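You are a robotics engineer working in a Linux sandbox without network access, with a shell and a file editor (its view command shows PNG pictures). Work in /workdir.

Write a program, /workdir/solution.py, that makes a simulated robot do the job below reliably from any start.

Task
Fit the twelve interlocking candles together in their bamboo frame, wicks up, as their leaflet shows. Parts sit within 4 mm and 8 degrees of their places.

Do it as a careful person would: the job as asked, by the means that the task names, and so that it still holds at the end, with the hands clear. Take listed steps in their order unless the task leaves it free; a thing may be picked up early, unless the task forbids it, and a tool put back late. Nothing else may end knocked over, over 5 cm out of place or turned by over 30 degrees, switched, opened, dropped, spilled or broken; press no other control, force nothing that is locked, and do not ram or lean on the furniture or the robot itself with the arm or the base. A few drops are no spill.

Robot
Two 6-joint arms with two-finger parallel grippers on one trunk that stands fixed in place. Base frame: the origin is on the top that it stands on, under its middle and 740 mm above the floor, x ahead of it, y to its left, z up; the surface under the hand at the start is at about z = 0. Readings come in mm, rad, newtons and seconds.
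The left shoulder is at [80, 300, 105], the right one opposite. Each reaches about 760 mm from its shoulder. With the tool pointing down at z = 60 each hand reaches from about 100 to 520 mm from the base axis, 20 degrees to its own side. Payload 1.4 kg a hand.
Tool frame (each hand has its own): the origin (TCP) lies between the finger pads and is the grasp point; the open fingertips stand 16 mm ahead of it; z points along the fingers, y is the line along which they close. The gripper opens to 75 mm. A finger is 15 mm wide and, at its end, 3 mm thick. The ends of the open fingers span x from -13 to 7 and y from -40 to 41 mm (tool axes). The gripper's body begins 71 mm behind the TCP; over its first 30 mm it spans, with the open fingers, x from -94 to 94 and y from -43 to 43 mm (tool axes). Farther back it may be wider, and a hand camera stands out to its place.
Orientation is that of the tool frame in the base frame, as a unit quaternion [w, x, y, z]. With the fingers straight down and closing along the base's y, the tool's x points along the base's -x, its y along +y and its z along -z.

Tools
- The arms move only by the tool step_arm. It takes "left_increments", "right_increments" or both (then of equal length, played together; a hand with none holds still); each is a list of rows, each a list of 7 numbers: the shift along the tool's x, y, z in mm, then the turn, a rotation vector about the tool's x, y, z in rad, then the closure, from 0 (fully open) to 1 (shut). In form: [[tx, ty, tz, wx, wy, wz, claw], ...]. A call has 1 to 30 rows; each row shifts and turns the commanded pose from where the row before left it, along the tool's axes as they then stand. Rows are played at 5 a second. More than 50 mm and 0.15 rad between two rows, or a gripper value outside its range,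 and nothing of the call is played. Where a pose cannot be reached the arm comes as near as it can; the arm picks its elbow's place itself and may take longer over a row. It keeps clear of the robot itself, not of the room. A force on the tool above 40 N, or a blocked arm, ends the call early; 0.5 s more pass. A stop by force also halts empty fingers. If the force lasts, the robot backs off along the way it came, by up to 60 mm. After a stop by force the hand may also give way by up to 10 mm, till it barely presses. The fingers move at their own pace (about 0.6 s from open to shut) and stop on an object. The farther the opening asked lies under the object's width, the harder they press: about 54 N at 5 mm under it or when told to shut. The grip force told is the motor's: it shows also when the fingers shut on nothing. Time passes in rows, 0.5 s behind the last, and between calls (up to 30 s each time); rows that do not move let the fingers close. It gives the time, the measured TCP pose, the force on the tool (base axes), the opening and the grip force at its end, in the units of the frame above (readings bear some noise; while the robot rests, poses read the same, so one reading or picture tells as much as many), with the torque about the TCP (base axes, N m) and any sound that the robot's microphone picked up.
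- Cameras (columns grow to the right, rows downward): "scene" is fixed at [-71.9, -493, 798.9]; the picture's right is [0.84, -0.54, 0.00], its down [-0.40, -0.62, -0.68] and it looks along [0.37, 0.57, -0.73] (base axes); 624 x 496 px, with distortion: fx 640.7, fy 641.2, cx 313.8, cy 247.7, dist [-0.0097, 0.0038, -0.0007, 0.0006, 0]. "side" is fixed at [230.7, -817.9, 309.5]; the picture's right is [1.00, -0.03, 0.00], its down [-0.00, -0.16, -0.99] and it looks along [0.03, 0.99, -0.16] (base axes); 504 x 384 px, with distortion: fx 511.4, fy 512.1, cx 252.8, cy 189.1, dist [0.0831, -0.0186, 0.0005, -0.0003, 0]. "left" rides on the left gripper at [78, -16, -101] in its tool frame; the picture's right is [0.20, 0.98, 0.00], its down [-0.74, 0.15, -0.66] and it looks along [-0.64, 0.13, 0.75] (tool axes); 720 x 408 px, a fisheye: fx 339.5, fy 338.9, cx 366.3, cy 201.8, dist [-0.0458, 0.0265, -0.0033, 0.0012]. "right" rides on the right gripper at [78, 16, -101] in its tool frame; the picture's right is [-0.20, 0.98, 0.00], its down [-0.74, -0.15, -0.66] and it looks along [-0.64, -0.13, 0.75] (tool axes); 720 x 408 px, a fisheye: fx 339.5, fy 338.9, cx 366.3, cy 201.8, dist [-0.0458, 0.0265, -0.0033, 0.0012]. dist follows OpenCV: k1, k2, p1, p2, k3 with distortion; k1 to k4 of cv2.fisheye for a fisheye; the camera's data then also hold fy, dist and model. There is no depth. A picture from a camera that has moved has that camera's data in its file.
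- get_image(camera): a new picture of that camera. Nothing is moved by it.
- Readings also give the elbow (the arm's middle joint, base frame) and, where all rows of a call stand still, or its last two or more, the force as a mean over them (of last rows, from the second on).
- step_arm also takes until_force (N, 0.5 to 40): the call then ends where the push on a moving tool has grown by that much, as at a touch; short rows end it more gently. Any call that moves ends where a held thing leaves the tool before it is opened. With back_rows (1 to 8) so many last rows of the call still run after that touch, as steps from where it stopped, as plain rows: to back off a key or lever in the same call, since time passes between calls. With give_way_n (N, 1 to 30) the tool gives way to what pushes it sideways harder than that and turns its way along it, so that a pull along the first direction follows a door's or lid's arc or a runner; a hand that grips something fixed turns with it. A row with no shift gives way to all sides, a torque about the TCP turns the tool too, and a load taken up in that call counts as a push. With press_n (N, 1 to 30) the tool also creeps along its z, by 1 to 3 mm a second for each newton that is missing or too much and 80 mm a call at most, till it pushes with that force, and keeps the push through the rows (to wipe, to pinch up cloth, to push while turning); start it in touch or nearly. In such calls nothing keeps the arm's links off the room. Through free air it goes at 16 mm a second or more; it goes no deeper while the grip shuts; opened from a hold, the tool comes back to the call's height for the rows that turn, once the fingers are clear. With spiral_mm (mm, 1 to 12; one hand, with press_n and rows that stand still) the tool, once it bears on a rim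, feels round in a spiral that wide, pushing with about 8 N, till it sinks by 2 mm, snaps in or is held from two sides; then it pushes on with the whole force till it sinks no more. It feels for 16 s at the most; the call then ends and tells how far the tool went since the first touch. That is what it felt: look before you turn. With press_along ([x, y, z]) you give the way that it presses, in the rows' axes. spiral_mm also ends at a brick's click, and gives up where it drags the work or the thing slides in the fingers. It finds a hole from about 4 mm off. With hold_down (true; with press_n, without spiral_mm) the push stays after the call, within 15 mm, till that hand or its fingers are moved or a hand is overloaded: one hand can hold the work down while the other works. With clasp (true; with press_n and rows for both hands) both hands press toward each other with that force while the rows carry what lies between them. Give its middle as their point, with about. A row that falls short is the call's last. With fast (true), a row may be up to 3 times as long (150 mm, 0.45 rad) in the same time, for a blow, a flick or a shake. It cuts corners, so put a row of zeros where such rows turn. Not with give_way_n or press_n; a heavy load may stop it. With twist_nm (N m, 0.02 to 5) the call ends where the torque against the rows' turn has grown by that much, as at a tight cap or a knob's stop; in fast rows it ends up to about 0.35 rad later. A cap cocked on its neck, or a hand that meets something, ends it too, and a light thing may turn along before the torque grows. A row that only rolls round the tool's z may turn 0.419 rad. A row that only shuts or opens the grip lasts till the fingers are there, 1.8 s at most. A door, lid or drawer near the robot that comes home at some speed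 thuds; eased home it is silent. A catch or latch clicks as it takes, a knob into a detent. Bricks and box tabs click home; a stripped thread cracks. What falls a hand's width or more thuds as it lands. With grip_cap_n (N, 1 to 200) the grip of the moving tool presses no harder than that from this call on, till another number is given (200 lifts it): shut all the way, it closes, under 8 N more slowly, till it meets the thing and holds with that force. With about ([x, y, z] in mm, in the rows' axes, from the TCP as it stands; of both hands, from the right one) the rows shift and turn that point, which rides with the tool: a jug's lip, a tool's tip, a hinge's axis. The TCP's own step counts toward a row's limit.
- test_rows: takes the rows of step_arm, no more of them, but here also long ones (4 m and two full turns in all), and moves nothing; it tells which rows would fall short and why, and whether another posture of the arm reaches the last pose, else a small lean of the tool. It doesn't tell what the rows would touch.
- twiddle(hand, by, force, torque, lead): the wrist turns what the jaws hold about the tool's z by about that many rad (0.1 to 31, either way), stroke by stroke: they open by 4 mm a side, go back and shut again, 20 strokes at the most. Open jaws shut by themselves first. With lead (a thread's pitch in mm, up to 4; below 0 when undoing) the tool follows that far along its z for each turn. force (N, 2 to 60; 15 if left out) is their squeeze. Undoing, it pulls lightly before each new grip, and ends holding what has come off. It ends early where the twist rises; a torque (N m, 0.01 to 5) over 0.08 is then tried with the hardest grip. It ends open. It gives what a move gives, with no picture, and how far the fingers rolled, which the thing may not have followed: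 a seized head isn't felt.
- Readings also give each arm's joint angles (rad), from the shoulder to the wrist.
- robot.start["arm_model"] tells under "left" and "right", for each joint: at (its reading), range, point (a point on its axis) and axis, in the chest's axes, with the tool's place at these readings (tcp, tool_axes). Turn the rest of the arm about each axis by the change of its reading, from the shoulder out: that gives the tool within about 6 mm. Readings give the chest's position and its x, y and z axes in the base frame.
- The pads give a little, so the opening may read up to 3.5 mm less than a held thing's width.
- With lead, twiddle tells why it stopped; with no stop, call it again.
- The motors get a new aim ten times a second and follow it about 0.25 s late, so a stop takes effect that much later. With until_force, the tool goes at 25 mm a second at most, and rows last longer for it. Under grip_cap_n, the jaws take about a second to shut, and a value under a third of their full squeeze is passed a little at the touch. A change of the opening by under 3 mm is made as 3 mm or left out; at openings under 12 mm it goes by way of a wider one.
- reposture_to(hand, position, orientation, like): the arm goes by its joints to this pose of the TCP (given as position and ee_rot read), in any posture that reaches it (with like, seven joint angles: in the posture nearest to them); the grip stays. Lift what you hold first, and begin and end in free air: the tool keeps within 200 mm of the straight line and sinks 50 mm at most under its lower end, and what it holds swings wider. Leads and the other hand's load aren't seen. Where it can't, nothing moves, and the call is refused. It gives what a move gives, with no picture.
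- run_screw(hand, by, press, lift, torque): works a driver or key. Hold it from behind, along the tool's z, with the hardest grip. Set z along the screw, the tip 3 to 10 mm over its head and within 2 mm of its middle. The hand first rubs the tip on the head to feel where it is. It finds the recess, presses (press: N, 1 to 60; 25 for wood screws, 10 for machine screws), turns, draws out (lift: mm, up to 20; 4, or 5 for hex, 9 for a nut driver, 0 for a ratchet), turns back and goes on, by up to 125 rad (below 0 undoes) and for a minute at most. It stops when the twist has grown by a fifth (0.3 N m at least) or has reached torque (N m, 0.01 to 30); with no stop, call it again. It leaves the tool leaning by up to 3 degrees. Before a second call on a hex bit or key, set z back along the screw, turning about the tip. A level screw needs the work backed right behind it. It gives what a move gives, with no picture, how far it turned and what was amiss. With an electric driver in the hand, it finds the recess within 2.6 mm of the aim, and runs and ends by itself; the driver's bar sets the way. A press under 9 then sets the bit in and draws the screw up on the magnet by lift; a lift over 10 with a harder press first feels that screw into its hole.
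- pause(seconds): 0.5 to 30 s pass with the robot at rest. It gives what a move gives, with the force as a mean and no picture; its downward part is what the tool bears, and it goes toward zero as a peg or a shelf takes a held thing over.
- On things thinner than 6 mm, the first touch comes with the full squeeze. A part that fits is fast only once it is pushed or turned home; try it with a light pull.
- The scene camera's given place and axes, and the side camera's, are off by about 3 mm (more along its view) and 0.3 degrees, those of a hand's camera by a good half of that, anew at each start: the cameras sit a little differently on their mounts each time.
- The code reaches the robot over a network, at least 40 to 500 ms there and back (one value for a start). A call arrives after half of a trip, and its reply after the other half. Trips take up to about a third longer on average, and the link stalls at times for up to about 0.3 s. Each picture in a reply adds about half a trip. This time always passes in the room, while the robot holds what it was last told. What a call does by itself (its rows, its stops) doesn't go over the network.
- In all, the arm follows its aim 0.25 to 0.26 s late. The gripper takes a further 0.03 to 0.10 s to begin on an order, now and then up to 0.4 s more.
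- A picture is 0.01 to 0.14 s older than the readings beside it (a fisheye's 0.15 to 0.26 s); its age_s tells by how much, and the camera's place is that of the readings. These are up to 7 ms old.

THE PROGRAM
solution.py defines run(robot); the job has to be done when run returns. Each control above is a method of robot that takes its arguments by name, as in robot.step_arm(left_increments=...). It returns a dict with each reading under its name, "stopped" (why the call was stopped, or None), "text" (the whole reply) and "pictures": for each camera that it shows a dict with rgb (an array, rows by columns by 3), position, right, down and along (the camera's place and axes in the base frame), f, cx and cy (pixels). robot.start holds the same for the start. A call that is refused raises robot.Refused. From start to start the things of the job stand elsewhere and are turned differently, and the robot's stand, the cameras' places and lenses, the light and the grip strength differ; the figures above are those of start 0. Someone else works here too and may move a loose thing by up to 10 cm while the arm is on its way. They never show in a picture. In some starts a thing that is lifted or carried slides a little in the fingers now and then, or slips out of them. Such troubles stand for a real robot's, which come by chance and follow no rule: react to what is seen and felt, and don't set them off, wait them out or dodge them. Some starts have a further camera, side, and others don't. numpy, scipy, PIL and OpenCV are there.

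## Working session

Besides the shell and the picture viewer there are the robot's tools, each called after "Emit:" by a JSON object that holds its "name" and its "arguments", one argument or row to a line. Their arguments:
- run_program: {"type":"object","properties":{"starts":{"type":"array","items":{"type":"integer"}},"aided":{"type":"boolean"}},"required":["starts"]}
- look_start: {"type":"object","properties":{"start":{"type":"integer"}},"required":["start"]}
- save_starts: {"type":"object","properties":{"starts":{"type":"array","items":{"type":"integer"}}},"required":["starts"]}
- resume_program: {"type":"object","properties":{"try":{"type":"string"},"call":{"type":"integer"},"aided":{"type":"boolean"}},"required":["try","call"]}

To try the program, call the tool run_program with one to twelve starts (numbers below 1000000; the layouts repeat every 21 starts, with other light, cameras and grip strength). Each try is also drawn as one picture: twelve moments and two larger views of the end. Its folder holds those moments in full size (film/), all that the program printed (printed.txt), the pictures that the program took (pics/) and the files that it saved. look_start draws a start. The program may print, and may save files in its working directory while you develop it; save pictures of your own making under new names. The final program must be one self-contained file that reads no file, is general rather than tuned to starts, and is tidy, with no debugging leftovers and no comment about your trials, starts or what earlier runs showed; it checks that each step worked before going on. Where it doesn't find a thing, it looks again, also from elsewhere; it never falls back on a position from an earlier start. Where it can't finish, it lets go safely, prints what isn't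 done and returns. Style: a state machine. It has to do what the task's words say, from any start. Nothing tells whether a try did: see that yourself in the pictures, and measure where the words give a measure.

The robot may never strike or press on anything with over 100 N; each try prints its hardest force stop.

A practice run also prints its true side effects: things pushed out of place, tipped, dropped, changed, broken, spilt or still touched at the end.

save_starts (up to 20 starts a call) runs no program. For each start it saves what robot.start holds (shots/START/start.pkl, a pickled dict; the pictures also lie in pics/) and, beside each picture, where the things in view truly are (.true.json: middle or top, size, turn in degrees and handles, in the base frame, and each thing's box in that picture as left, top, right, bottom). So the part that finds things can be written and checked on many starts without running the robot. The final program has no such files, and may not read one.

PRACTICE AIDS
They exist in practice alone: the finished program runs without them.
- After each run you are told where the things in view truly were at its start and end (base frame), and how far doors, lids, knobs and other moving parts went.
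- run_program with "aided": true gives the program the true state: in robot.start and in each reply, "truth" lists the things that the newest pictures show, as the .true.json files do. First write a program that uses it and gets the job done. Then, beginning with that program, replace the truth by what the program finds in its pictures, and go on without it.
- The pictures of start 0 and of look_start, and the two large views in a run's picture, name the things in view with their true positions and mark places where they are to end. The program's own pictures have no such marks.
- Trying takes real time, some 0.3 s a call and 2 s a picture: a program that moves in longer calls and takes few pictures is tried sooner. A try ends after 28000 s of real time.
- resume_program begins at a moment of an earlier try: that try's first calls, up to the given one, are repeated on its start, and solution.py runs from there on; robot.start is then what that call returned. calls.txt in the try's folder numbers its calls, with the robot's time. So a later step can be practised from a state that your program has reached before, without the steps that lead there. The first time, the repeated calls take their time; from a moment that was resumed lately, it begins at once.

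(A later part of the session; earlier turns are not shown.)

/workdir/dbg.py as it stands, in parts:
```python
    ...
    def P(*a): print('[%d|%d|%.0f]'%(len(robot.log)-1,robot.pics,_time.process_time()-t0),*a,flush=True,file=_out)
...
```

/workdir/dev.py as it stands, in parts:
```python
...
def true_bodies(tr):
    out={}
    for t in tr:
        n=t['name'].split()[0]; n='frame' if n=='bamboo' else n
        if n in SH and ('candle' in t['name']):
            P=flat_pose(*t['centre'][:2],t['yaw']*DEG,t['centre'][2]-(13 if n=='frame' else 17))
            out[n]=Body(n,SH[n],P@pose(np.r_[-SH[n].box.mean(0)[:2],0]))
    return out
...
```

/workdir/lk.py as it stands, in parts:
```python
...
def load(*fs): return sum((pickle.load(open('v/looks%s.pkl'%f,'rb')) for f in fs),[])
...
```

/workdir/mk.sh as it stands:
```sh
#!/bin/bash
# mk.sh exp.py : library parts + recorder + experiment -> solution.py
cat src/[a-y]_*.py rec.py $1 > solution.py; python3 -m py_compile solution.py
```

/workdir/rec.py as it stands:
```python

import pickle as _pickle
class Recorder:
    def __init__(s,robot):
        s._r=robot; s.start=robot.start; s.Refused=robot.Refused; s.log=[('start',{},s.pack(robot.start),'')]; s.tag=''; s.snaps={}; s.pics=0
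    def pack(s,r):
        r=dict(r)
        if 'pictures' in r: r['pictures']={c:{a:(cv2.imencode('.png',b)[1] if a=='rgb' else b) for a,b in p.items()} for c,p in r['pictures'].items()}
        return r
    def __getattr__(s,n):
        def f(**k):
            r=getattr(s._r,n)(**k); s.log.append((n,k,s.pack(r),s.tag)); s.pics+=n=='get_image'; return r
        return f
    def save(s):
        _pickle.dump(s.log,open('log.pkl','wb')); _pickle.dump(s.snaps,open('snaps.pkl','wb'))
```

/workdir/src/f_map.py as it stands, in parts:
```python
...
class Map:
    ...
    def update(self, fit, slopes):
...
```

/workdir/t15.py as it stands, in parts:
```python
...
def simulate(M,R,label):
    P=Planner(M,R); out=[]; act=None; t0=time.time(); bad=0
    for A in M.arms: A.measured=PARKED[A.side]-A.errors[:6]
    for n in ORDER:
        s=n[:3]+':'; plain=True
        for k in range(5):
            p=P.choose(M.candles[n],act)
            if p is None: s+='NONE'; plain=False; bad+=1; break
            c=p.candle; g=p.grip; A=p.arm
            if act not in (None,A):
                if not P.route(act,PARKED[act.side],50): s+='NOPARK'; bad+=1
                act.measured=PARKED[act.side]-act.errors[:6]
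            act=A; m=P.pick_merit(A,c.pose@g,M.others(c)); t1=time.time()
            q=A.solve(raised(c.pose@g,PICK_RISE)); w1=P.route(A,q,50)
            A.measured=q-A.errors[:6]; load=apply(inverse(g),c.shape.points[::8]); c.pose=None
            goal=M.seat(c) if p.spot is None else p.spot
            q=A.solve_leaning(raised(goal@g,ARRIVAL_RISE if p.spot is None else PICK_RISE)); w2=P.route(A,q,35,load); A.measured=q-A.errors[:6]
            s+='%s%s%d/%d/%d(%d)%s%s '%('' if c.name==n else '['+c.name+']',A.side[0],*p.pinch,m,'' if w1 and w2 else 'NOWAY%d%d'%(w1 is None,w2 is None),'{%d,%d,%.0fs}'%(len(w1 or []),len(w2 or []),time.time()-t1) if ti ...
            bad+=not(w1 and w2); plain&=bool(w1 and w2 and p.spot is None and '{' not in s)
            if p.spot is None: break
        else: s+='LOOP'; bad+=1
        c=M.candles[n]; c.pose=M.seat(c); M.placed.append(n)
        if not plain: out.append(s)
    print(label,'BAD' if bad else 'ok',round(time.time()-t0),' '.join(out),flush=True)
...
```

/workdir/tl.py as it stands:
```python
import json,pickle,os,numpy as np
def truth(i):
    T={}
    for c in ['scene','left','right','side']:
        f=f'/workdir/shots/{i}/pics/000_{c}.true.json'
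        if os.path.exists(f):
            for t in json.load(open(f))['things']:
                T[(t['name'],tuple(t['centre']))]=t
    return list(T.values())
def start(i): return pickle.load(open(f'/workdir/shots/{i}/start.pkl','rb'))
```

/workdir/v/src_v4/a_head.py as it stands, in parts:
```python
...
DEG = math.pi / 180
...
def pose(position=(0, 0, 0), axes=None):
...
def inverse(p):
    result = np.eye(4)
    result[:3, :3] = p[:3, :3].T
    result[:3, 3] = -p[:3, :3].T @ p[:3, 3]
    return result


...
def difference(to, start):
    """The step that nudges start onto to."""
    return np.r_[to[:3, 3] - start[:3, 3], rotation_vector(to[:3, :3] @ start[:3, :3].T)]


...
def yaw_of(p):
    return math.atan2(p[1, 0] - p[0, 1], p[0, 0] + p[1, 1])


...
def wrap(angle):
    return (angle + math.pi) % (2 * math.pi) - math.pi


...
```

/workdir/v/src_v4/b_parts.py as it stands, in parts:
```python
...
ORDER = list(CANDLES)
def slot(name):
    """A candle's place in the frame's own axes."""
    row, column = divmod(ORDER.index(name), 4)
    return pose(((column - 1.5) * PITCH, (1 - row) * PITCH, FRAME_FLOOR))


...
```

```bash
cd /workdir && export OMP_NUM_THREADS=1 OPENBLAS_NUM_THREADS=1; sed -i 's/\*p.pinch,m,/*p.pinch[:3],m,/' t15.py; (timeout 550 python3 t15.py $(seq 0 20) > v/t15.out 2>&1 &) ; timeout 550 python3 t41.py 5 25; cat v/t15.out
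```

```text
14 brown rest1(17) at [259. 102.] gap 3 3s  | l (2, -150, 0, 66.0, 0) slant 30->34 tilt 116 | l (0, 70, 0, 66.0, 0) slant 20->44 tilt 25
16 green rest4(17) at [345. 348.] gap 57 1s  | l (3, 62, 0, 66.0, 0) slant 28->48 tilt 14
15 grey rest2(17) at [424. 333.] gap 15 1s  | l (0, -58, 0, 66.0, 0) slant 32->32 tilt 25
9 teal rest3(17) at [292. -80.] gap 90 1s  | r (3, 80, 0, 66.0, 0) slant 10->54 tilt 25
2 white rest2(24) at [472. -91.] gap 33 0s  | r (0, -58, 0, 66.0, 0) slant 46->32 tilt 25
14 pink rest3(24) at [419. 219.] gap 65 1s  | l (3, 80, 0, 66.0, 0) slant 31->54 tilt 26
13 pink rest8(24) at [300. 202.] gap 6 2s  | l (1, 45, 0, 66.0, -1) slant 8->8 tilt 90 | l (3, -58, 0, 66.0, 0) slant 46->32 tilt 25
4 teal rest1(17) at [422.  98.] gap 3 2s  | l (1, -150, 0, 66.0, 0) slant 30->34 tilt 116 | l (3, 80, 0, 66.0, 0) slant 10->54 tilt 25
20 red rest6(24) at [298. 230.] gap 26 3s  | l (0, 22, 0, 66.0, -1) slant 8->8 tilt 90 | l (2, -42, 0, 66.0, 0) slant 54->42 tilt 0
5 orange rest2(17) at [232. 200.] gap 9 1s  | l (0, -50, 0, 66.0, 0) slant 40->35 tilt 14
4 blue rest6(17) at [ 88. 111.] gap 11 1s  | l (2, -32, 16, 50.0, 0) slant 58->35 tilt 0
14 green rest2(24) at [481. 356.] gap 89 0s  | l (2, 80, 0, 66.0, 0) slant 37->54 tilt 25
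16 teal rest3(17) at [358. -47.] gap 15 0s  | r (3, 80, 0, 50.0, 0) slant 10->54 tilt 25
7 purple rest3(17) at [391.  92.] gap 9 0s  | l (3, 62, 0, 66.0, 0) slant 28->48 tilt 14
15 red rest1(17) at [150. 324.] gap 78 1s  NONE
10 yellow rest6(24) at [358. 256.] gap 22 1s  | l (3, -42, 0, 66.0, 0) slant 55->28 tilt 14
10 blue rest5(24) at [326. -25.] gap 26 1s  | l (1, -58, 0, 66.0, 0) slant 42->44 tilt 13
11 teal rest3(17) at [343.  98.] gap 38 1s  | r (1, -50, 0, 66.0, 0) slant 40->36 tilt 13
6 white rest3(24) at [308.  94.] gap 7 1s  | r (0, -32, 0, 66.0, 0) slant 62->18 tilt 14
14 teal rest3(17) at [368. -29.] gap 6 1s  | l (1, -42, 0, 50.0, 0) slant 48->42 tilt 0
0 black rest3(24) at [228. 275.] gap 187 0s  | l (3, 80, 0, 66.0, 0) slant 34->54 tilt 25
4 blue rest1(17) at [ 69. 124.] gap 35 2s  | l (3, -135, 0, 66.0, 0) slant 45->31 tilt 104 | l (1, 62, 0, 66.0, 0) slant 28->48 tilt 13
1 black rest3(24) at [398. 379.] gap 86 2s  | l (2, 67, 0, 66.0, -1) slant 9->9 tilt 90 | l (1, -42, 0, 66.0, 0) slant 55->28 tilt 14
18 black rest6(17) at [229. -35.] gap 10 1s  | r (3, -42, 0, 66.0, 0) slant 48->28 tilt 14
6 green rest5(24) at [425. 355.] gap 42 2s  | l (3, 67, 0, 66.0, -1) slant 13->13 tilt 90 | l (2, -42, 0, 66.0, 0) slant 57->28 tilt 14
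0 ok 2 whi:r0/0/0(-66) r2/0/0(12) 
1 ok 2 blu:l0/-8/0(13) l1/0/0(14) 
2 ok 2 ora:r1/16/-8(14) r3/8/0(14) 
3 ok 3 gre:l2/32/-8(14) l2/0/0(14)  red:l3/-32/8(6) l0/0/0(14) 
4 ok 2 pin:l3/-24/-8(14) l0/0/0(14) 
5 ok 2 
6 ok 2 gre:l0/-16/0(14) l2/0/0(14)  ora:r0/0/0(-16) r3/24/0(14) 
7 ok 3 yel:l3/0/8(14) l0/24/0(14)  gre:l1/0/0(9) l0/8/0(14) 
8 ok 3 yel:l1/-24/16(11) l2/8/0(14)  gre:l3/-8/0(14) l3/8/0(14)  bro:r2/0/0(14) l2/0/0(-95) 
9 ok 2 bla:l2/-24/-8(12) l3/0/0(14) 
10 ok 3 whi:l2/0/8(14) l2/0/0(14)  red:l0/8/-8(7) l2/0/0(14) 
11 ok 3 pur:l0/0/-8(14) l2/8/0(14)  bro:r2/0/0(14) l3/0/0(-72) 
12 ok 4 pur:l1/0/0(14) l2/0/0(14)  gre:l1/-24/-16(9) l3/0/0(14)  red:l1/-32/0(7) l2/0/0(14)  bla:l1/-16/0(14) l3/0/0(14) 
```

```bash
cd /workdir && sleep 20; tail -8 v/t15.out; ./mk.sh dbg.py; wc -l solution.py; free -m
```

```text
12 ok 4 pur:l1/0/0(14) l2/0/0(14)  gre:l1/-24/-16(9) l3/0/0(14)  red:l1/-32/0(7) l2/0/0(14)  bla:l1/-16/0(14) l3/0/0(14) 
13 ok 5 yel:l2/-32/-8(7) l0/0/0(14)  whi:l2/0/8(14) l2/0/0(14)  tea:r0/-8/0(13) l3/0/0(-80)  gre:l1/-32/8(10) l2/0/0(14)  bla:l0/0/-16(11) l2/0/0(14) 
14 ok 4 tea:r0/-8/0(13) l1/0/0(-84)  red:l3/-8/16(12) l3/0/0(14)  bla:l1/-16/-8(13) l3/0/0(14) 
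15 ok 3 whi:r3/32/-16(10) l0/0/0(-54)  red:l0/-32/-16(9) l1/0/0(14) 
16 ok 4 tea:r3/0/0(3) r1/8/0(14)  blu:r2/0/0(-27) r1/16/0(14)  red:l3/-24/8(3) l3/0/0(14) 
17 ok 3 whi:r2/0/0(14) l2/0/0(-95)  tea:r2/0/0(14) l2/-8/0(-82) 
18 ok 2 
19 ok 2 
2265 solution.py
               total        used        free      shared  buff/cache   available
Mem:            3984        1295        2314          13         602        2689
Swap:              0           0           0
```

Emit:
{"name": "run_program", "arguments": {
  "starts": [42,44,45,50,52,54,55,57],
  "aided": true
}}

```text
start 42: the program ran to its end; ended at 673 s after 308 calls; force stops 0; side effects: none; picture: runs/017_start42/film.png
truly, at the start (base frame, mm): bamboo candle frame middle [321.0, -19.0, 13.0], turned 92.0 degrees; yellow interlocking candle middle [455.0, 35.0, 17.0], turned 72.0 degrees; white interlocking candle middle [400.0, -164.0, 17.0], turned -145.0 degrees; grey interlocking candle middle [235.0, 124.0, 17.0], turned 155.0 degrees; purple interlocking candle middle [120.0, -115.0, 17.0], turned -160.0 degrees; teal interlocking candle middle [190.0, -85.0, 17.0], turned -178.0 degrees; pink interlocking candle middle [342.0, 191.0, 17.0], turned 176.0 degrees; green interlocking candle middle [452.0, 352.0, 17.0], turned -173.0 degrees; orange interlocking candle middle [486.0, -48.0, 17.0], turned 144.0 degrees; blue interlocking candle middle [183.0, 22.0, 17.0], turned 71.0 degrees; brown interlocking candle middle [485.0, 204.0, 17.0], turned -13.0 degrees; red interlocking candle middle [200.0, 231.0, 17.0], turned -45.0 degrees; black interlocking candle middle [230.0, 348.0, 17.0], turned 120.0 degrees; corner post middle [390.0, -290.0, 55.0], turned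 -90.0 degrees; corner post middle [440.0, -290.0, 55.0], turned -90.0 degrees; corner post middle [390.0, -240.0, 55.0], turned -90.0 degrees
truly, at the end (base frame, mm): bamboo candle frame middle [321.0, -19.0, 13.0], turned 92.0 degrees; yellow interlocking candle middle [293.0, -69.0, 31.0], turned 93.0 degrees; white interlocking candle middle [286.0, -34.0, 31.0], turned 93.0 degrees; grey interlocking candle middle [290.0, -3.0, 31.0], turned 92.0 degrees; purple interlocking candle middle [288.0, 28.0, 31.0], turned 92.0 degrees; teal interlocking candle middle [324.0, -73.0, 31.0], turned 92.0 degrees; pink interlocking candle middle [322.0, -42.0, 31.0], turned 93.0 degrees; green interlocking candle middle [326.0, -1.0, 31.0], turned 92.0 degrees; orange interlocking candle middle [318.0, 34.0, 31.0], turned 93.0 degrees; blue interlocking candle middle [354.0, -67.0, 31.0], turned 92.0 degrees; brown interlocking candle middle [358.0, -37.0, 31.0], turned 91.0 degrees; red interlocking candle middle [356.0, 0.0, 31.0], turned 93.0 degrees; black interlocking candle middle [349.0, 35.0, 31.0], turned 92.0 degrees; smooth mould wall middle [226.0, -265.0, 48.0], turned -90.0 degrees; smooth mould wall middle [264.0, -265.0, 48.0], turned -90.0 degrees; fluted mould wall middle [302.0, -265.0, 48.0], turned -90.0 degrees
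All twelve candles stand in the frame.
real 985 placed 12 | p:bro=-0.4 p:bla=0.1 inspe:bla@289 p:gre=-0.6 inspe:gre@305

start 44: the program ran to its end; ended at 581 s after 278 calls; force stops 0; side effects: none; picture: runs/017_start44/film.png
truly, at the start (base frame, mm): bamboo candle frame middle [331.0, 105.0, 13.0], turned -92.0 degrees; yellow interlocking candle middle [148.0, 39.0, 17.0], turned -40.0 degrees; white interlocking candle middle [482.0, -111.0, 17.0], turned -46.0 degrees; grey interlocking candle middle [433.0, 341.0, 17.0], turned 63.0 degrees; purple interlocking candle middle [268.0, -24.0, 17.0], turned -169.0 degrees; teal interlocking candle middle [389.0, -77.0, 17.0], turned 154.0 degrees; pink interlocking candle middle [129.0, 140.0, 17.0], turned -79.0 degrees; green interlocking candle middle [449.0, 87.0, 17.0], turned -109.0 degrees; orange interlocking candle middle [563.0, -184.0, 17.0], turned 46.0 degrees; blue interlocking candle middle [144.0, -147.0, 17.0], turned -170.0 degrees; brown interlocking candle middle [380.0, -144.0, 17.0], turned 168.0 degrees; red interlocking candle middle [422.0, 242.0, 17.0], turned 26.0 degrees; black interlocking candle middle [240.0, 287.0, 17.0], turned 173.0 degrees; corner post middle [390.0, -290.0, 55.0], turned -90.0 degrees; corner post middle [440.0, -290.0, 55.0], turned -90.0 degrees; corner post middle [390.0, -240.0, 55.0], turned -90.0 degrees
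truly, at the end (base frame, mm): bamboo candle frame middle [331.0, 105.0, 13.0], turned -92.0 degrees; yellow interlocking candle middle [364.0, 152.0, 31.0], turned -91.0 degrees; white interlocking candle middle [368.0, 115.0, 31.0], turned -93.0 degrees; grey interlocking candle middle [360.0, 85.0, 31.0], turned -93.0 degrees; purple interlocking candle middle [358.0, 55.0, 31.0], turned -93.0 degrees; teal interlocking candle middle [334.0, 158.0, 31.0], turned -91.0 degrees; pink interlocking candle middle [333.0, 127.0, 31.0], turned -94.0 degrees; green interlocking candle middle [324.0, 87.0, 31.0], turned -94.0 degrees; orange interlocking candle middle [328.0, 51.0, 31.0], turned -93.0 degrees; blue interlocking candle middle [303.0, 155.0, 31.0], turned -93.0 degrees; brown interlocking candle middle [296.0, 125.0, 31.0], turned -93.0 degrees; red interlocking candle middle [294.0, 89.0, 31.0], turned -93.0 degrees; black interlocking candle middle [298.0, 52.0, 31.0], turned -92.0 degrees; smooth mould wall middle [226.0, -265.0, 48.0], turned -90.0 degrees; smooth mould wall middle [264.0, -265.0, 48.0], turned -90.0 degrees; fluted mould wall middle [302.0, -265.0, 48.0], turned -90.0 degrees
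All twelve candles stand in the frame.
real 895 placed 12 | inspe:bla@270

start 45: the program ran to its end; ended at 734 s after 355 calls; force stops 0; side effects: none; picture: runs/017_start45/film.png
truly, at the start (base frame, mm): bamboo candle frame middle [226.0, 46.0, 13.0], turned 180.0 degrees; yellow interlocking candle middle [206.0, 275.0, 17.0], turned -94.0 degrees; white interlocking candle middle [235.0, -87.0, 17.0], turned -40.0 degrees; grey interlocking candle middle [448.0, 136.0, 17.0], turned 119.0 degrees; purple interlocking candle middle [244.0, 182.0, 17.0], turned 129.0 degrees; teal interlocking candle middle [72.0, -96.0, 17.0], turned 44.0 degrees; pink interlocking candle middle [357.0, 272.0, 17.0], turned 85.0 degrees; green interlocking candle middle [513.0, 351.0, 17.0], turned 23.0 degrees; orange interlocking candle middle [351.0, 108.0, 17.0], turned 75.0 degrees; blue interlocking candle middle [410.0, -93.0, 17.0], turned -8.0 degrees; brown interlocking candle middle [319.0, -160.0, 17.0], turned 29.0 degrees; red interlocking candle middle [310.0, 400.0, 17.0], turned 160.0 degrees; black interlocking candle middle [364.0, 16.0, 17.0], turned 8.0 degrees; corner post middle [390.0, -290.0, 55.0], turned -90.0 degrees; corner post middle [440.0, -290.0, 55.0], turned -90.0 degrees; corner post middle [390.0, -240.0, 55.0], turned -90.0 degrees
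truly, at the end (base frame, mm): bamboo candle frame middle [226.0, 46.0, 13.0], turned 180.0 degrees; yellow interlocking candle middle [274.0, 15.0, 31.0], turned 180.0 degrees; white interlocking candle middle [238.0, 9.0, 31.0], turned -180.0 degrees; grey interlocking candle middle [208.0, 14.0, 31.0], turned 180.0 degrees; purple interlocking candle middle [177.0, 14.0, 31.0], turned 180.0 degrees; teal interlocking candle middle [279.0, 45.0, 31.0], turned 180.0 degrees; pink interlocking candle middle [249.0, 45.0, 31.0], turned -179.0 degrees; green interlocking candle middle [208.0, 50.0, 31.0], turned -180.0 degrees; orange interlocking candle middle [172.0, 45.0, 31.0], turned 180.0 degrees; blue interlocking candle middle [274.0, 76.0, 31.0], turned 180.0 degrees; brown interlocking candle middle [243.0, 81.0, 31.0], turned -179.0 degrees; red interlocking candle middle [208.0, 80.0, 31.0], turned -180.0 degrees; black interlocking candle middle [172.0, 76.0, 31.0], turned 179.0 degrees; smooth mould wall middle [226.0, -265.0, 48.0], turned -90.0 degrees; smooth mould wall middle [264.0, -265.0, 48.0], turned -90.0 degrees; fluted mould wall middle [302.0, -265.0, 48.0], turned -90.0 degrees
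A move ended early: stopped in row 7 (right hand): the held thing left the tool; the commanded pose is now the measured one
The blue candle has slipped out of the hand.
All twelve candles stand in the frame.
real 1057 placed 12 | recov:blu@210 s:blu=90/90@216 s:blu=0/0@231 inspe:blu@231 p:gre=0.5 p:bro=0.1 inspe:bla@349

start 50: the program ran to its end; ended at 608 s after 296 calls; force stops 0; side effects: none; picture: runs/017_start50/film.png
truly, at the start (base frame, mm): bamboo candle frame middle [409.0, 78.0, 13.0], turned -80.0 degrees; yellow interlocking candle middle [151.0, 329.0, 17.0], turned 66.0 degrees; white interlocking candle middle [447.0, -92.0, 17.0], turned -32.0 degrees; grey interlocking candle middle [415.0, 218.0, 17.0], turned -92.0 degrees; purple interlocking candle middle [232.0, -45.0, 17.0], turned -71.0 degrees; teal interlocking candle middle [297.0, -113.0, 17.0], turned -84.0 degrees; pink interlocking candle middle [145.0, 115.0, 17.0], turned 174.0 degrees; green interlocking candle middle [326.0, 355.0, 17.0], turned -148.0 degrees; orange interlocking candle middle [281.0, 136.0, 17.0], turned -115.0 degrees; blue interlocking candle middle [256.0, 56.0, 17.0], turned -57.0 degrees; brown interlocking candle middle [138.0, -141.0, 17.0], turned 54.0 degrees; red interlocking candle middle [342.0, 218.0, 17.0], turned -22.0 degrees; black interlocking candle middle [250.0, 233.0, 17.0], turned 85.0 degrees; corner post middle [390.0, -290.0, 55.0], turned -90.0 degrees; corner post middle [440.0, -290.0, 55.0], turned -90.0 degrees; corner post middle [390.0, -240.0, 55.0], turned -90.0 degrees
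truly, at the end (base frame, mm): bamboo candle frame middle [409.0, 78.0, 13.0], turned -80.0 degrees; yellow interlocking candle middle [429.0, 129.0, 31.0], turned -80.0 degrees; white interlocking candle middle [441.0, 94.0, 31.0], turned -80.0 degrees; grey interlocking candle middle [440.0, 64.0, 31.0], turned -81.0 degrees; purple interlocking candle middle [446.0, 34.0, 31.0], turned -80.0 degrees; teal interlocking candle middle [399.0, 129.0, 31.0], turned -80.0 degrees; pink interlocking candle middle [404.0, 99.0, 31.0], turned -80.0 degrees; green interlocking candle middle [406.0, 58.0, 31.0], turned -81.0 degrees; orange interlocking candle middle [417.0, 24.0, 31.0], turned -80.0 degrees; blue interlocking candle middle [370.0, 119.0, 31.0], turned -80.0 degrees; brown interlocking candle middle [370.0, 88.0, 31.0], turned -80.0 degrees; red interlocking candle middle [376.0, 53.0, 31.0], turned -80.0 degrees; black interlocking candle middle [387.0, 19.0, 31.0], turned -80.0 degrees; smooth mould wall middle [226.0, -265.0, 48.0], turned -90.0 degrees; smooth mould wall middle [264.0, -265.0, 48.0], turned -90.0 degrees; fluted mould wall middle [302.0, -265.0, 48.0], turned -90.0 degrees
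All twelve candles stand in the frame.
real 939 placed 12 | slide@32 inspe:bla@288

start 52: the program ran to its end; ended at 643 s after 319 calls; force stops 0; side effects: none; picture: runs/017_start52/film.png
truly, at the start (base frame, mm): bamboo candle frame middle [332.0, 106.0, 13.0], turned -87.0 degrees; yellow interlocking candle middle [342.0, 242.0, 17.0], turned 1.0 degrees; white interlocking candle middle [479.0, 25.0, 17.0], turned 72.0 degrees; grey interlocking candle middle [342.0, 328.0, 17.0], turned 10.0 degrees; purple interlocking candle middle [177.0, -127.0, 17.0], turned -153.0 degrees; teal interlocking candle middle [346.0, -33.0, 17.0], turned 146.0 degrees; pink interlocking candle middle [267.0, 310.0, 17.0], turned 39.0 degrees; green interlocking candle middle [464.0, 173.0, 17.0], turned 44.0 degrees; orange interlocking candle middle [189.0, 175.0, 17.0], turned -88.0 degrees; blue interlocking candle middle [356.0, -106.0, 17.0], turned 0.0 degrees; brown interlocking candle middle [222.0, 94.0, 17.0], turned 111.0 degrees; red interlocking candle middle [506.0, 380.0, 17.0], turned 163.0 degrees; black interlocking candle middle [128.0, -21.0, 17.0], turned -161.0 degrees; corner post middle [390.0, -290.0, 55.0], turned -90.0 degrees; corner post middle [440.0, -290.0, 55.0], turned -90.0 degrees; corner post middle [390.0, -240.0, 55.0], turned -90.0 degrees
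truly, at the end (base frame, mm): bamboo candle frame middle [333.0, 106.0, 13.0], turned -87.0 degrees; yellow interlocking candle middle [360.0, 155.0, 31.0], turned -87.0 degrees; white interlocking candle middle [367.0, 120.0, 31.0], turned -87.0 degrees; grey interlocking candle middle [363.0, 89.0, 31.0], turned -86.0 degrees; purple interlocking candle middle [365.0, 59.0, 31.0], turned -86.0 degrees; teal interlocking candle middle [329.0, 159.0, 31.0], turned -88.0 degrees; pink interlocking candle middle [331.0, 129.0, 31.0], turned -87.0 degrees; green interlocking candle middle [328.0, 88.0, 31.0], turned -88.0 degrees; orange interlocking candle middle [335.0, 52.0, 31.0], turned -88.0 degrees; blue interlocking candle middle [299.0, 153.0, 31.0], turned -87.0 degrees; brown interlocking candle middle [295.0, 122.0, 31.0], turned -87.0 degrees; red interlocking candle middle [297.0, 87.0, 31.0], turned -87.0 degrees; black interlocking candle middle [305.0, 51.0, 31.0], turned -88.0 degrees; smooth mould wall middle [226.0, -265.0, 48.0], turned -90.0 degrees; smooth mould wall middle [264.0, -265.0, 48.0], turned -90.0 degrees; fluted mould wall middle [302.0, -265.0, 48.0], turned -90.0 degrees
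All twelve candles stand in the frame.
real 966 placed 12 | p:blu=1.9 p:bla=0.7 inspe:bla@298 p:bro=0.2 inspe:bro@314

start 54: the program ran to its end; ended at 660 s after 318 calls; force stops 0; side effects: none; picture: runs/017_start54/film.png
truly, at the start (base frame, mm): bamboo candle frame middle [320.0, 90.0, 13.0], turned -90.0 degrees; yellow interlocking candle middle [331.0, 343.0, 17.0], turned -164.0 degrees; white interlocking candle middle [179.0, 106.0, 17.0], turned -131.0 degrees; grey interlocking candle middle [444.0, 296.0, 17.0], turned 24.0 degrees; purple interlocking candle middle [350.0, 222.0, 17.0], turned 112.0 degrees; teal interlocking candle middle [438.0, -31.0, 17.0], turned -13.0 degrees; pink interlocking candle middle [233.0, 221.0, 17.0], turned 108.0 degrees; green interlocking candle middle [497.0, 390.0, 17.0], turned 8.0 degrees; orange interlocking candle middle [136.0, -34.0, 17.0], turned -175.0 degrees; blue interlocking candle middle [322.0, -96.0, 17.0], turned -118.0 degrees; brown interlocking candle middle [472.0, 137.0, 17.0], turned 24.0 degrees; red interlocking candle middle [303.0, 409.0, 17.0], turned 2.0 degrees; black interlocking candle middle [222.0, 363.0, 17.0], turned 26.0 degrees; corner post middle [390.0, -290.0, 55.0], turned -90.0 degrees; corner post middle [440.0, -290.0, 55.0], turned -90.0 degrees; corner post middle [390.0, -240.0, 55.0], turned -90.0 degrees
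truly, at the end (base frame, mm): bamboo candle frame middle [320.0, 90.0, 13.0], turned -90.0 degrees; yellow interlocking candle middle [350.0, 137.0, 31.0], turned -91.0 degrees; white interlocking candle middle [355.0, 102.0, 31.0], turned -91.0 degrees; grey interlocking candle middle [349.0, 72.0, 31.0], turned -91.0 degrees; purple interlocking candle middle [349.0, 41.0, 31.0], turned -91.0 degrees; teal interlocking candle middle [320.0, 143.0, 31.0], turned -91.0 degrees; pink interlocking candle middle [319.0, 113.0, 31.0], turned -91.0 degrees; green interlocking candle middle [314.0, 72.0, 31.0], turned -91.0 degrees; orange interlocking candle middle [319.0, 36.0, 31.0], turned -91.0 degrees; blue interlocking candle middle [289.0, 138.0, 31.0], turned -90.0 degrees; brown interlocking candle middle [284.0, 108.0, 31.0], turned -91.0 degrees; red interlocking candle middle [283.0, 73.0, 31.0], turned -90.0 degrees; black interlocking candle middle [289.0, 36.0, 31.0], turned -90.0 degrees; smooth mould wall middle [226.0, -265.0, 48.0], turned -90.0 degrees; smooth mould wall middle [264.0, -265.0, 48.0], turned -90.0 degrees; fluted mould wall middle [302.0, -265.0, 48.0], turned -90.0 degrees
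All twelve candles stand in the frame.
real 1016 placed 12 | slide@161 p:blu=1.0 slide@234 p:bro=0.7 inspe:bla@310

start 55: the program ran to its end; ended at 619 s after 318 calls; force stops 0; side effects: none; picture: runs/017_start55/film.png
truly, at the start (base frame, mm): bamboo candle frame middle [343.0, 86.0, 13.0], turned -91.0 degrees; yellow interlocking candle middle [158.0, 296.0, 17.0], turned 2.0 degrees; white interlocking candle middle [476.0, -1.0, 17.0], turned 76.0 degrees; grey interlocking candle middle [519.0, 296.0, 17.0], turned -83.0 degrees; purple interlocking candle middle [124.0, -134.0, 17.0], turned -9.0 degrees; teal interlocking candle middle [245.0, -171.0, 17.0], turned -103.0 degrees; pink interlocking candle middle [296.0, 222.0, 17.0], turned 75.0 degrees; green interlocking candle middle [285.0, 403.0, 17.0], turned -23.0 degrees; orange interlocking candle middle [344.0, -55.0, 17.0], turned 47.0 degrees; blue interlocking candle middle [325.0, -127.0, 17.0], turned 66.0 degrees; brown interlocking candle middle [460.0, 117.0, 17.0], turned -127.0 degrees; red interlocking candle middle [147.0, -6.0, 17.0], turned -100.0 degrees; black interlocking candle middle [556.0, 363.0, 17.0], turned 123.0 degrees; corner post middle [390.0, -290.0, 55.0], turned -90.0 degrees; corner post middle [440.0, -290.0, 55.0], turned -90.0 degrees; corner post middle [390.0, -240.0, 55.0], turned -90.0 degrees
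truly, at the end (base frame, mm): bamboo candle frame middle [343.0, 86.0, 13.0], turned -91.0 degrees; yellow interlocking candle middle [374.0, 132.0, 31.0], turned -91.0 degrees; white interlocking candle middle [379.0, 96.0, 31.0], turned -91.0 degrees; grey interlocking candle middle [373.0, 66.0, 31.0], turned -90.0 degrees; purple interlocking candle middle [373.0, 36.0, 31.0], turned -91.0 degrees; teal interlocking candle middle [343.0, 138.0, 31.0], turned -91.0 degrees; pink interlocking candle middle [343.0, 107.0, 31.0], turned -91.0 degrees; green interlocking candle middle [337.0, 66.0, 31.0], turned -91.0 degrees; orange interlocking candle middle [342.0, 31.0, 31.0], turned -91.0 degrees; blue interlocking candle middle [313.0, 133.0, 31.0], turned -91.0 degrees; brown interlocking candle middle [307.0, 103.0, 31.0], turned -91.0 degrees; red interlocking candle middle [306.0, 67.0, 31.0], turned -92.0 degrees; black interlocking candle middle [311.0, 32.0, 31.0], turned -91.0 degrees; smooth mould wall middle [226.0, -265.0, 48.0], turned -90.0 degrees; smooth mould wall middle [264.0, -265.0, 48.0], turned -90.0 degrees; fluted mould wall middle [302.0, -265.0, 48.0], turned -90.0 degrees
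All twelve candles stand in the frame.
real 944 placed 12 | slide@32 inspe:bla@310

start 57: the program ran to its end; ended at 604 s after 310 calls; force stops 0; side effects: none; picture: runs/017_start57/film.png
truly, at the start (base frame, mm): bamboo candle frame middle [311.0, 157.0, 13.0], turned 172.0 degrees; yellow interlocking candle middle [171.0, 210.0, 17.0], turned 92.0 degrees; white interlocking candle middle [568.0, -21.0, 17.0], turned -138.0 degrees; grey interlocking candle middle [450.0, 338.0, 17.0], turned -66.0 degrees; purple interlocking candle middle [144.0, 140.0, 17.0], turned 119.0 degrees; teal interlocking candle middle [45.0, 122.0, 17.0], turned -43.0 degrees; pink interlocking candle middle [282.0, 434.0, 17.0], turned -72.0 degrees; green interlocking candle middle [408.0, 419.0, 17.0], turned -145.0 degrees; orange interlocking candle middle [416.0, 2.0, 17.0], turned 56.0 degrees; blue interlocking candle middle [282.0, -19.0, 17.0], turned -27.0 degrees; brown interlocking candle middle [450.0, 207.0, 17.0], turned -139.0 degrees; red interlocking candle middle [149.0, 341.0, 17.0], turned -160.0 degrees; black interlocking candle middle [384.0, 287.0, 17.0], turned 89.0 degrees; wick pin middle [415.0, -242.0, 64.0], turned 90.0 degrees; corner post middle [390.0, -190.0, 55.0], turned -90.0 degrees; corner post middle [440.0, -190.0, 55.0], turned -90.0 degrees
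truly, at the end (base frame, mm): bamboo candle frame middle [311.0, 157.0, 13.0], turned 172.0 degrees; yellow interlocking candle middle [355.0, 119.0, 31.0], turned 172.0 degrees; white interlocking candle middle [318.0, 119.0, 31.0], turned 172.0 degrees; grey interlocking candle middle [288.0, 129.0, 31.0], turned 172.0 degrees; purple interlocking candle middle [258.0, 133.0, 31.0], turned 172.0 degrees; teal interlocking candle middle [364.0, 149.0, 31.0], turned 172.0 degrees; pink interlocking candle middle [334.0, 153.0, 31.0], turned 172.0 degrees; green interlocking candle middle [294.0, 164.0, 31.0], turned 171.0 degrees; orange interlocking candle middle [258.0, 163.0, 31.0], turned 172.0 degrees; blue interlocking candle middle [363.0, 179.0, 31.0], turned 172.0 degrees; brown interlocking candle middle [334.0, 189.0, 31.0], turned 172.0 degrees; red interlocking candle middle [299.0, 194.0, 31.0], turned 172.0 degrees; black interlocking candle middle [262.0, 193.0, 31.0], turned 172.0 degrees; smooth mould wall middle [226.0, -165.0, 48.0], turned -90.0 degrees; smooth mould wall middle [264.0, -165.0, 48.0], turned -90.0 degrees; fluted mould wall middle [302.0, -165.0, 48.0], turned -90.0 degrees
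All twelve candles stand in the frame.
real 954 placed 12 | p:blu=0.3 p:bla=-0.1 inspe:bla@286 p:bro=0.2 inspe:bro@302
```

```bash
cd /workdir; ls runs/017_start45 runs/017_start45/film; cat runs/017_start45/printed.txt | head
```

```text
runs/017_start45:
calls.txt
film
film.png
log.pkl
pics
printed.txt
snaps.pkl
solution.py
trace.txt

runs/017_start45/film:
00_0s.png
01_29s.png
02_84s.png
03_118s.png
04_148s.png
05_185s.png
06_233s.png
07_296s.png
08_370s.png
09_491s.png
10_611s.png
11_734s.png
A move ended early: stopped in row 7 (right hand): the held thing left the tool; the commanded pose is now the measured one
The blue candle has slipped out of the hand.
All twelve candles stand in the frame.
real 1057 placed 12 | recov:blu@210 s:blu=90/90@216 s:blu=0/0@231 inspe:blu@231 p:gre=0.5 p:bro=0.1 inspe:bla@349
```

View /workdir/runs/017_start45/film.png

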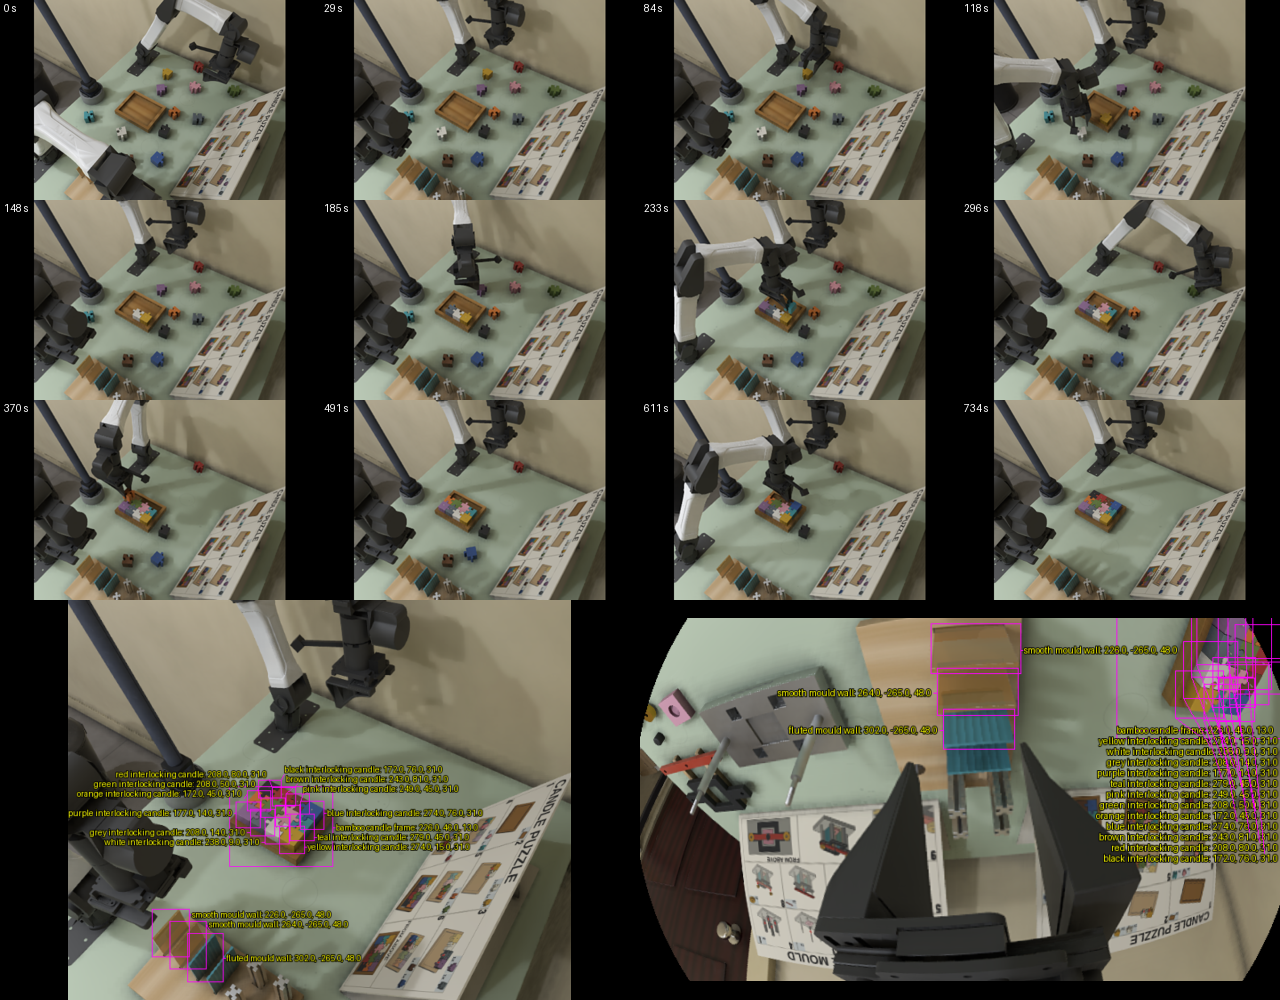

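```bash
cd /workdir && export OMP_NUM_THREADS=1 OPENBLAS_NUM_THREADS=1 && cat dev.py | head -70; cat t28.py; head -5 runs/017_start45/calls.txt
```

```text
import glob,pickle,json,sys
for f in sorted(glob.glob('/workdir/src/[a-y]_*.py')): exec(compile(open(f).read(),f,'exec'))
from tl import truth,start
np.set_printoptions(precision=2,suppress=True,linewidth=170)
SH={n:CandleShape(s) for n,s in CANDLES.items()}; SH['frame']=FrameShape()
def true_bodies(tr):
    out={}
    for t in tr:
        n=t['name'].split()[0]; n='frame' if n=='bamboo' else n
        if n in SH and ('candle' in t['name']):
            P=flat_pose(*t['centre'][:2],t['yaw']*DEG,t['centre'][2]-(13 if n=='frame' else 17))
            out[n]=Body(n,SH[n],P@pose(np.r_[-SH[n].box.mean(0)[:2],0]))
    return out
def draw(view,bodies,scale=2,crop=None,col=(0,255,0),im=None):
    if im is None: im=cv2.resize(view.image[:,:,::-1].astype(np.uint8),None,fx=scale,fy=scale,interpolation=cv2.INTER_CUBIC)
    for b in bodies:
        p,_=visible_edges(view,b,bodies)
        for u in view.project(apply(b.pose,p)): cv2.circle(im,tuple(np.round(((u+.5)*scale-.5)*16).astype(int)),10,col,-1,cv2.LINE_AA,4)
    if crop: im=im[crop[1]*scale:crop[3]*scale,crop[0]*scale:crop[2]*scale]
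    return im
def grid(t,n):
    t=list(t)+[t[0]*0]*(-len(t)%n); return np.vstack([np.hstack(t[i:i+n]) for i in range(0,len(t),n)])
def loadpic(f):
    d=json.load(open(f+'.json')); d['rgb']=cv2.imread(f+'.png')[:,:,::-1].copy(); return d
def loadlog(run):
    d=sorted(glob.glob(f'/workdir/runs/{run}*'),key=len)[0]; L=pickle.load(open(d+'/log.pkl','rb'))
    for n,k,r,t in L:
        for p in r.get('pictures',{}).values(): p['rgb']=cv2.imdecode(p['rgb'],1)
    return L
class Fake:
    def __init__(s,st): s.start=st
def replay(run):
    """yields (arm, picture, tag, reply) for each hand picture, with the arms' readings kept up"""
    L=loadlog(run); s=L[0][2]; AR={c:Arm(Fake(s),c) for c in ('left','right')}
    for c,A in AR.items(): A.calibrate(s['pictures'][c])
    for n,k,r,t in L[1:]:
        for c,A in AR.items():
            if c+'_position' in r: A.read(r)
            if n=='get_image' and c in r['pictures']: yield A,r['pictures'][c],t,r
def against_truth(M,B):
    """rigid planar alignment of the map to the truth; per-body errors"""
    ks=[b for b in M.known() if b.name in B]; P=np.array([b.pose[:2,3] for b in ks]); Q=np.array([B[b.name].pose[:2,3] for b in ks])
    ok=np.linalg.norm(P-Q-np.median(P-Q,0),axis=1)<30
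    p=P-P[ok].mean(0); q=Q-Q[ok].mean(0); a=np.arctan2(np.cross(p[ok],q[ok]).sum(),(p[ok]*q[ok]).sum()); R=rotation((0,0,a))[:2,:2]
    E={b.name:(np.linalg.norm(R@pp-qq),wrap((yaw_of(b.pose)+a-yaw_of(B[b.name].pose))*(2 if b.name=='frame' else 1))/DEG/(2 if b.name=='frame' else 1)) for b,pp,qq in zip(ks,p,q)}
    return a/DEG,(Q[ok]-P[ok]).mean(0),E
def surveyed(i):
    bp,vp,er=pickle.load(open('v/map%d.pkl'%i,'rb')); V=[];AR=[]
    for (A,p,t,r),P in zip(replay('007_start%d'%i),vp):
        v=A.view_of(p); v.pose=P; V.append(v)
        if A not in AR: AR.append(A)
    M=Map(AR)
    for b,P in zip(M.bodies,bp): b.pose=P
    for A,e in zip(AR,er): A.errors=e
    return M,V
def room_picture(R,M):
    im=cv2.applyColorMap(np.clip(R.heights*.8+40*(R.heights>0),0,255).astype(np.uint8),cv2.COLORMAP_JET)[::-1,::-1]; im=cv2.resize(im,None,fx=2,fy=2,interpolation=0)
    for b in M.known():
        P=apply(b.pose,b.shape.points)
        for p in P: im[int((TABLE_XS[-1]-p[0])/2),int((TABLE_YS[-1]-p[1])/2)]=255
    return im
class Past:
    """a recorded try; at(n) gives the Job as it stood before the picture of call n"""
    def __init__(s,run):
        s.dir=sorted(glob.glob(f'/workdir/runs/{run}*'),key=len)[0]; s.L=pickle.load(open(s.dir+'/log.pkl','rb')); s.snaps=pickle.load(open(s.dir+'/snaps.pkl','rb'))
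        s.start=s.reply(0); s.Refused=Exception
    def reply(s,n):
        r=dict(s.L[n][2]); r['pictures']={c:dict(p,rgb=cv2.imdecode(p['rgb'],1)) for c,p in r.get('pictures',{}).items()}; return r
    def get_image(s,camera): return s.reply(s.n)
    def truth(s,n): return true_bodies(s.L[n][2]['truth'])
from dev import *
P=Past(sys.argv[1]); names=sys.argv[2].split(','); a,b=map(int,sys.argv[3:5])
for n in range(a,b+1):
    if P.L[n][0]!='get_image': continue
    s=''
    for nm in names:
        t=[x for x in P.L[n][2]['truth'] if x['name'].startswith(nm)]
        if t: s+=' | %s %s y%d t%d'%(nm[:3],[int(c) for c in t[0]['centre']],t[0]['yaw'],t[0]['tilt'])
    print(n,P.L[n][3],s)
1 2.4 s step_arm
2 3.9 s step_arm
3 8.9 s step_arm
4 9.0 s get_image
5 11.8 s step_arm
```

```bash
cd /workdir && export OMP_NUM_THREADS=1 OPENBLAS_NUM_THREADS=1 && cat > t44.py <<'E'
# aided runs: end errors against the places, and things that jumped while the hand wasn't at them
from dev import *
for d in sorted(glob.glob('runs/%s*'%sys.argv[1])):
    try: L=pickle.load(open(d+'/log.pkl','rb'))
    except Exception: continue
    last={}; s=''
    for n,(f,k,r,tag) in enumerate(L):
        if 'truth' not in r or (f!='get_image' and n): continue
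        for nm,b in true_bodies(r['truth']).items():
            if nm in last:
                m,o=last[nm]; dd=np.linalg.norm((b.pose-o.pose)[:3,3])
                tags={x[3] for x in L[m:n+1]}
                if dd>6 and abs(b.pose[2,3])<2 and abs(o.pose[2,3])<2 and not(nm!='frame' and 'set_down' in tags and dd>0 and 'grip' in tags): s+=' %s %.0fmm/%.0fdeg@%d-%d(%s)'%(nm,dd,wrap(yaw_of(b.pose)-yaw_of(o.pose))/DEG,m,n,tag)
            last[nm]=(n,b)
    F=last['frame'][1].pose; E=[difference(last[n][1].pose,F@slot(n)) for n in ORDER]
    print(d[5:],'max %.1f mm %.1f deg |'%(max(np.linalg.norm(e[:3]) for e in E),max(abs(e[5]) for e in E)/DEG),s)
E
for r in 013 014 015 017; do python3 t44.py $r; done | cut -c1-200
```

```text
013_start11 max 337.0 mm 170.0 deg | 
013_start12 max 368.4 mm 162.0 deg | 
013_start13 max 419.4 mm 167.0 deg | 
013_start14 max 374.1 mm 176.0 deg | 
013_start15 max 321.0 mm 161.0 deg | 
013_start16 max 353.2 mm 174.0 deg | 
013_start17 max 293.3 mm 173.0 deg | 
013_start18 max 317.5 mm 125.0 deg | 
013_start19 max 319.5 mm 140.0 deg | 
013_start20 max 425.4 mm 177.0 deg | 
014_start0 max 337.0 mm 137.0 deg | 
014_start12 max 2.0 mm 2.0 deg | 
014_start13 max 1.4 mm 2.0 deg |  pink 97mm/9deg@32-38(approach)
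014_start16 max 334.7 mm 166.0 deg | 
014_start2 max 2.9 mm 3.0 deg |  purple 70mm/14deg@82-85(approach) purple 10mm/2deg@85-89(approach)
014_start4 max 301.1 mm 151.0 deg |  purple 93mm/-22deg@86-88(approach)
014_start6 max 2.3 mm 2.0 deg | 
014_start8 max 249.6 mm 165.0 deg | 
015_start21 max 1.8 mm 0.0 deg | 
015_start22 max 13.4 mm 1.0 deg | 
015_start24 max 1.4 mm 0.0 deg | 
015_start26 max 2.2 mm 1.0 deg | 
015_start28 max 2.1 mm 1.0 deg | 
015_start30 max 2.0 mm 2.0 deg | 
015_start32 max 1.4 mm 1.0 deg | 
015_start35 max 2.7 mm 1.0 deg |  teal 69mm/9deg@100-103(approach)
015_start39 max 157.3 mm 21.0 deg |  green 53mm/3deg@134-141(approach)
017_start42 max 1.5 mm 1.0 deg | 
017_start44 max 2.2 mm 2.0 deg | 
017_start45 max 2.0 mm 1.0 deg | 
017_start50 max 3.1 mm 1.0 deg | 
017_start52 max 1.8 mm 1.0 deg |  brown 98mm/12deg@219-221(approach)
017_start54 max 2.0 mm 1.0 deg | 
017_start55 max 2.3 mm 1.0 deg | 
017_start57 max 2.0 mm 1.0 deg | 
```

```bash
cd /workdir && export OMP_NUM_THREADS=1 OPENBLAS_NUM_THREADS=1 && cat > t45.py <<'E'
# aided runs: end offsets of each candle in the frame's axes (truth), and as the map has them
from dev import *
A=[]
for r in sys.argv[1:]:
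  for d in sorted(glob.glob('runs/%s*'%r)):
    try: L=pickle.load(open(d+'/log.pkl','rb')); S=pickle.load(open(d+'/snaps.pkl','rb'))
    except Exception: continue
    last={}
    for n,(f,k,r,tag) in enumerate(L):
        if 'truth' in r and f=='get_image': last.update(true_bodies(r['truth']))
    F=last['frame'].pose; E=np.array([(inverse(F@slot(n))@last[n].pose)[:3,3] for n in ORDER])
    if np.abs(E).max()>8: continue
    s=S[max(S)]; P=s['poses']
    if any(p is None for p in P): continue
    M=np.array([(inverse(P[-1]@slot(n))@P[i])[:3,3] for i,n in enumerate(ORDER)]); A.append((E[:,:2],M[:,:2]))
    i=np.linalg.norm(E[:,:2],axis=1).argmax(); j=np.linalg.norm(M[:,:2],axis=1).argmax(); print(d[5:],ORDER[i],E[i,:2],'map',M[i,:2],'| map worst',ORDER[j],M[j,:2])
A=np.array(A); print('mean true',A[:,0].mean(0).round(1).tolist()); print('mean map ',A[:,1].mean(0).round(1).tolist()); print(A[:,0].std(0).mean(0),A[:,1].std(0).mean(0))
E
python3 t45.py 014 015 016 017
```

```text
014_start6 white [2.29 0.08] map [ 2.33 -0.37] | map worst white [ 2.33 -0.37]
015_start21 red [-1.2   1.39] map [-1.36  2.39] | map worst black [-2.37  2.39]
015_start24 orange [-1.  1.] map [-0.57  0.43] | map worst black [-1.3   1.22]
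015_start26 black [-1.97  0.89] map [-1.19  1.28] | map worst yellow [ 0.87 -1.64]
015_start28 yellow [ 1.46 -1.56] map [ 2.26 -1.47] | map worst blue [3.72 0.4 ]
015_start30 orange [-0.88  1.8 ] map [-0.44  1.68] | map worst orange [-0.44  1.68]
015_start32 yellow [ 0.14 -1.42] map [ 0.38 -1.65] | map worst grey [-1.43 -1.14]
015_start35 purple [-1.53 -2.17] map [-1.14 -2.39] | map worst purple [-1.14 -2.39]
016_start0 black [-1.92  0.94] map [-1.82  1.74] | map worst black [-1.82  1.74]
016_start3 purple [-1.77  0.23] map [-1.2  -0.74] | map worst grey [-1.74 -0.61]
016_start7 teal [1.66 0.53] map [2.98 1.24] | map worst teal [2.98 1.24]
017_start42 orange [-0.93  1.15] map [-1.25  1.27] | map worst black [-2.17  2.11]
017_start44 purple [ 0.35 -2.13] map [ 0.78 -1.65] | map worst white [2.03 0.29]
017_start45 red [0. 2.] map [-0.04  1.2 ] | map worst brown [1.34 1.24]
017_start50 white [ 2.57 -1.71] map [ 1.85 -2.71] | map worst yellow [ 2.14 -3.54]
017_start52 yellow [ 1.25 -1.24] map [ 1.63 -1.94] | map worst yellow [ 1.63 -1.94]
017_start54 yellow [ 1.86 -0.68] map [ 2.03 -1.35] | map worst yellow [ 2.03 -1.35]
017_start55 yellow [ 2.24 -0.58] map [ 2.28 -1.98] | map worst teal [ 2.85 -1.17]
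017_start57 black [-0.47  1.94] map [-1.29  1.74] | map worst black [-1.29  1.74]
mean true [[0.6, -0.7], [0.4, -0.4], [0.0, -0.7], [-0.2, -0.5], [0.7, -0.2], [0.3, -0.2], [0.0, -0.1], [-0.4, 0.2], [0.5, 0.1], [-0.2, 0.1], [-0.4, 0.2], [-0.5, 0.4]]
mean map  [[1.2, -0.9], [0.5, -0.6], [-0.3, -0.4], [-0.3, -0.4], [1.2, 0.1], [0.4, -0.0], [-0.2, 0.1], [-0.4, 0.2], [0.7, 0.2], [-0.1, 0.6], [-0.4, 0.3], [-0.9, 0.8]]
[0.82 0.82] [0.94 0.97]
```

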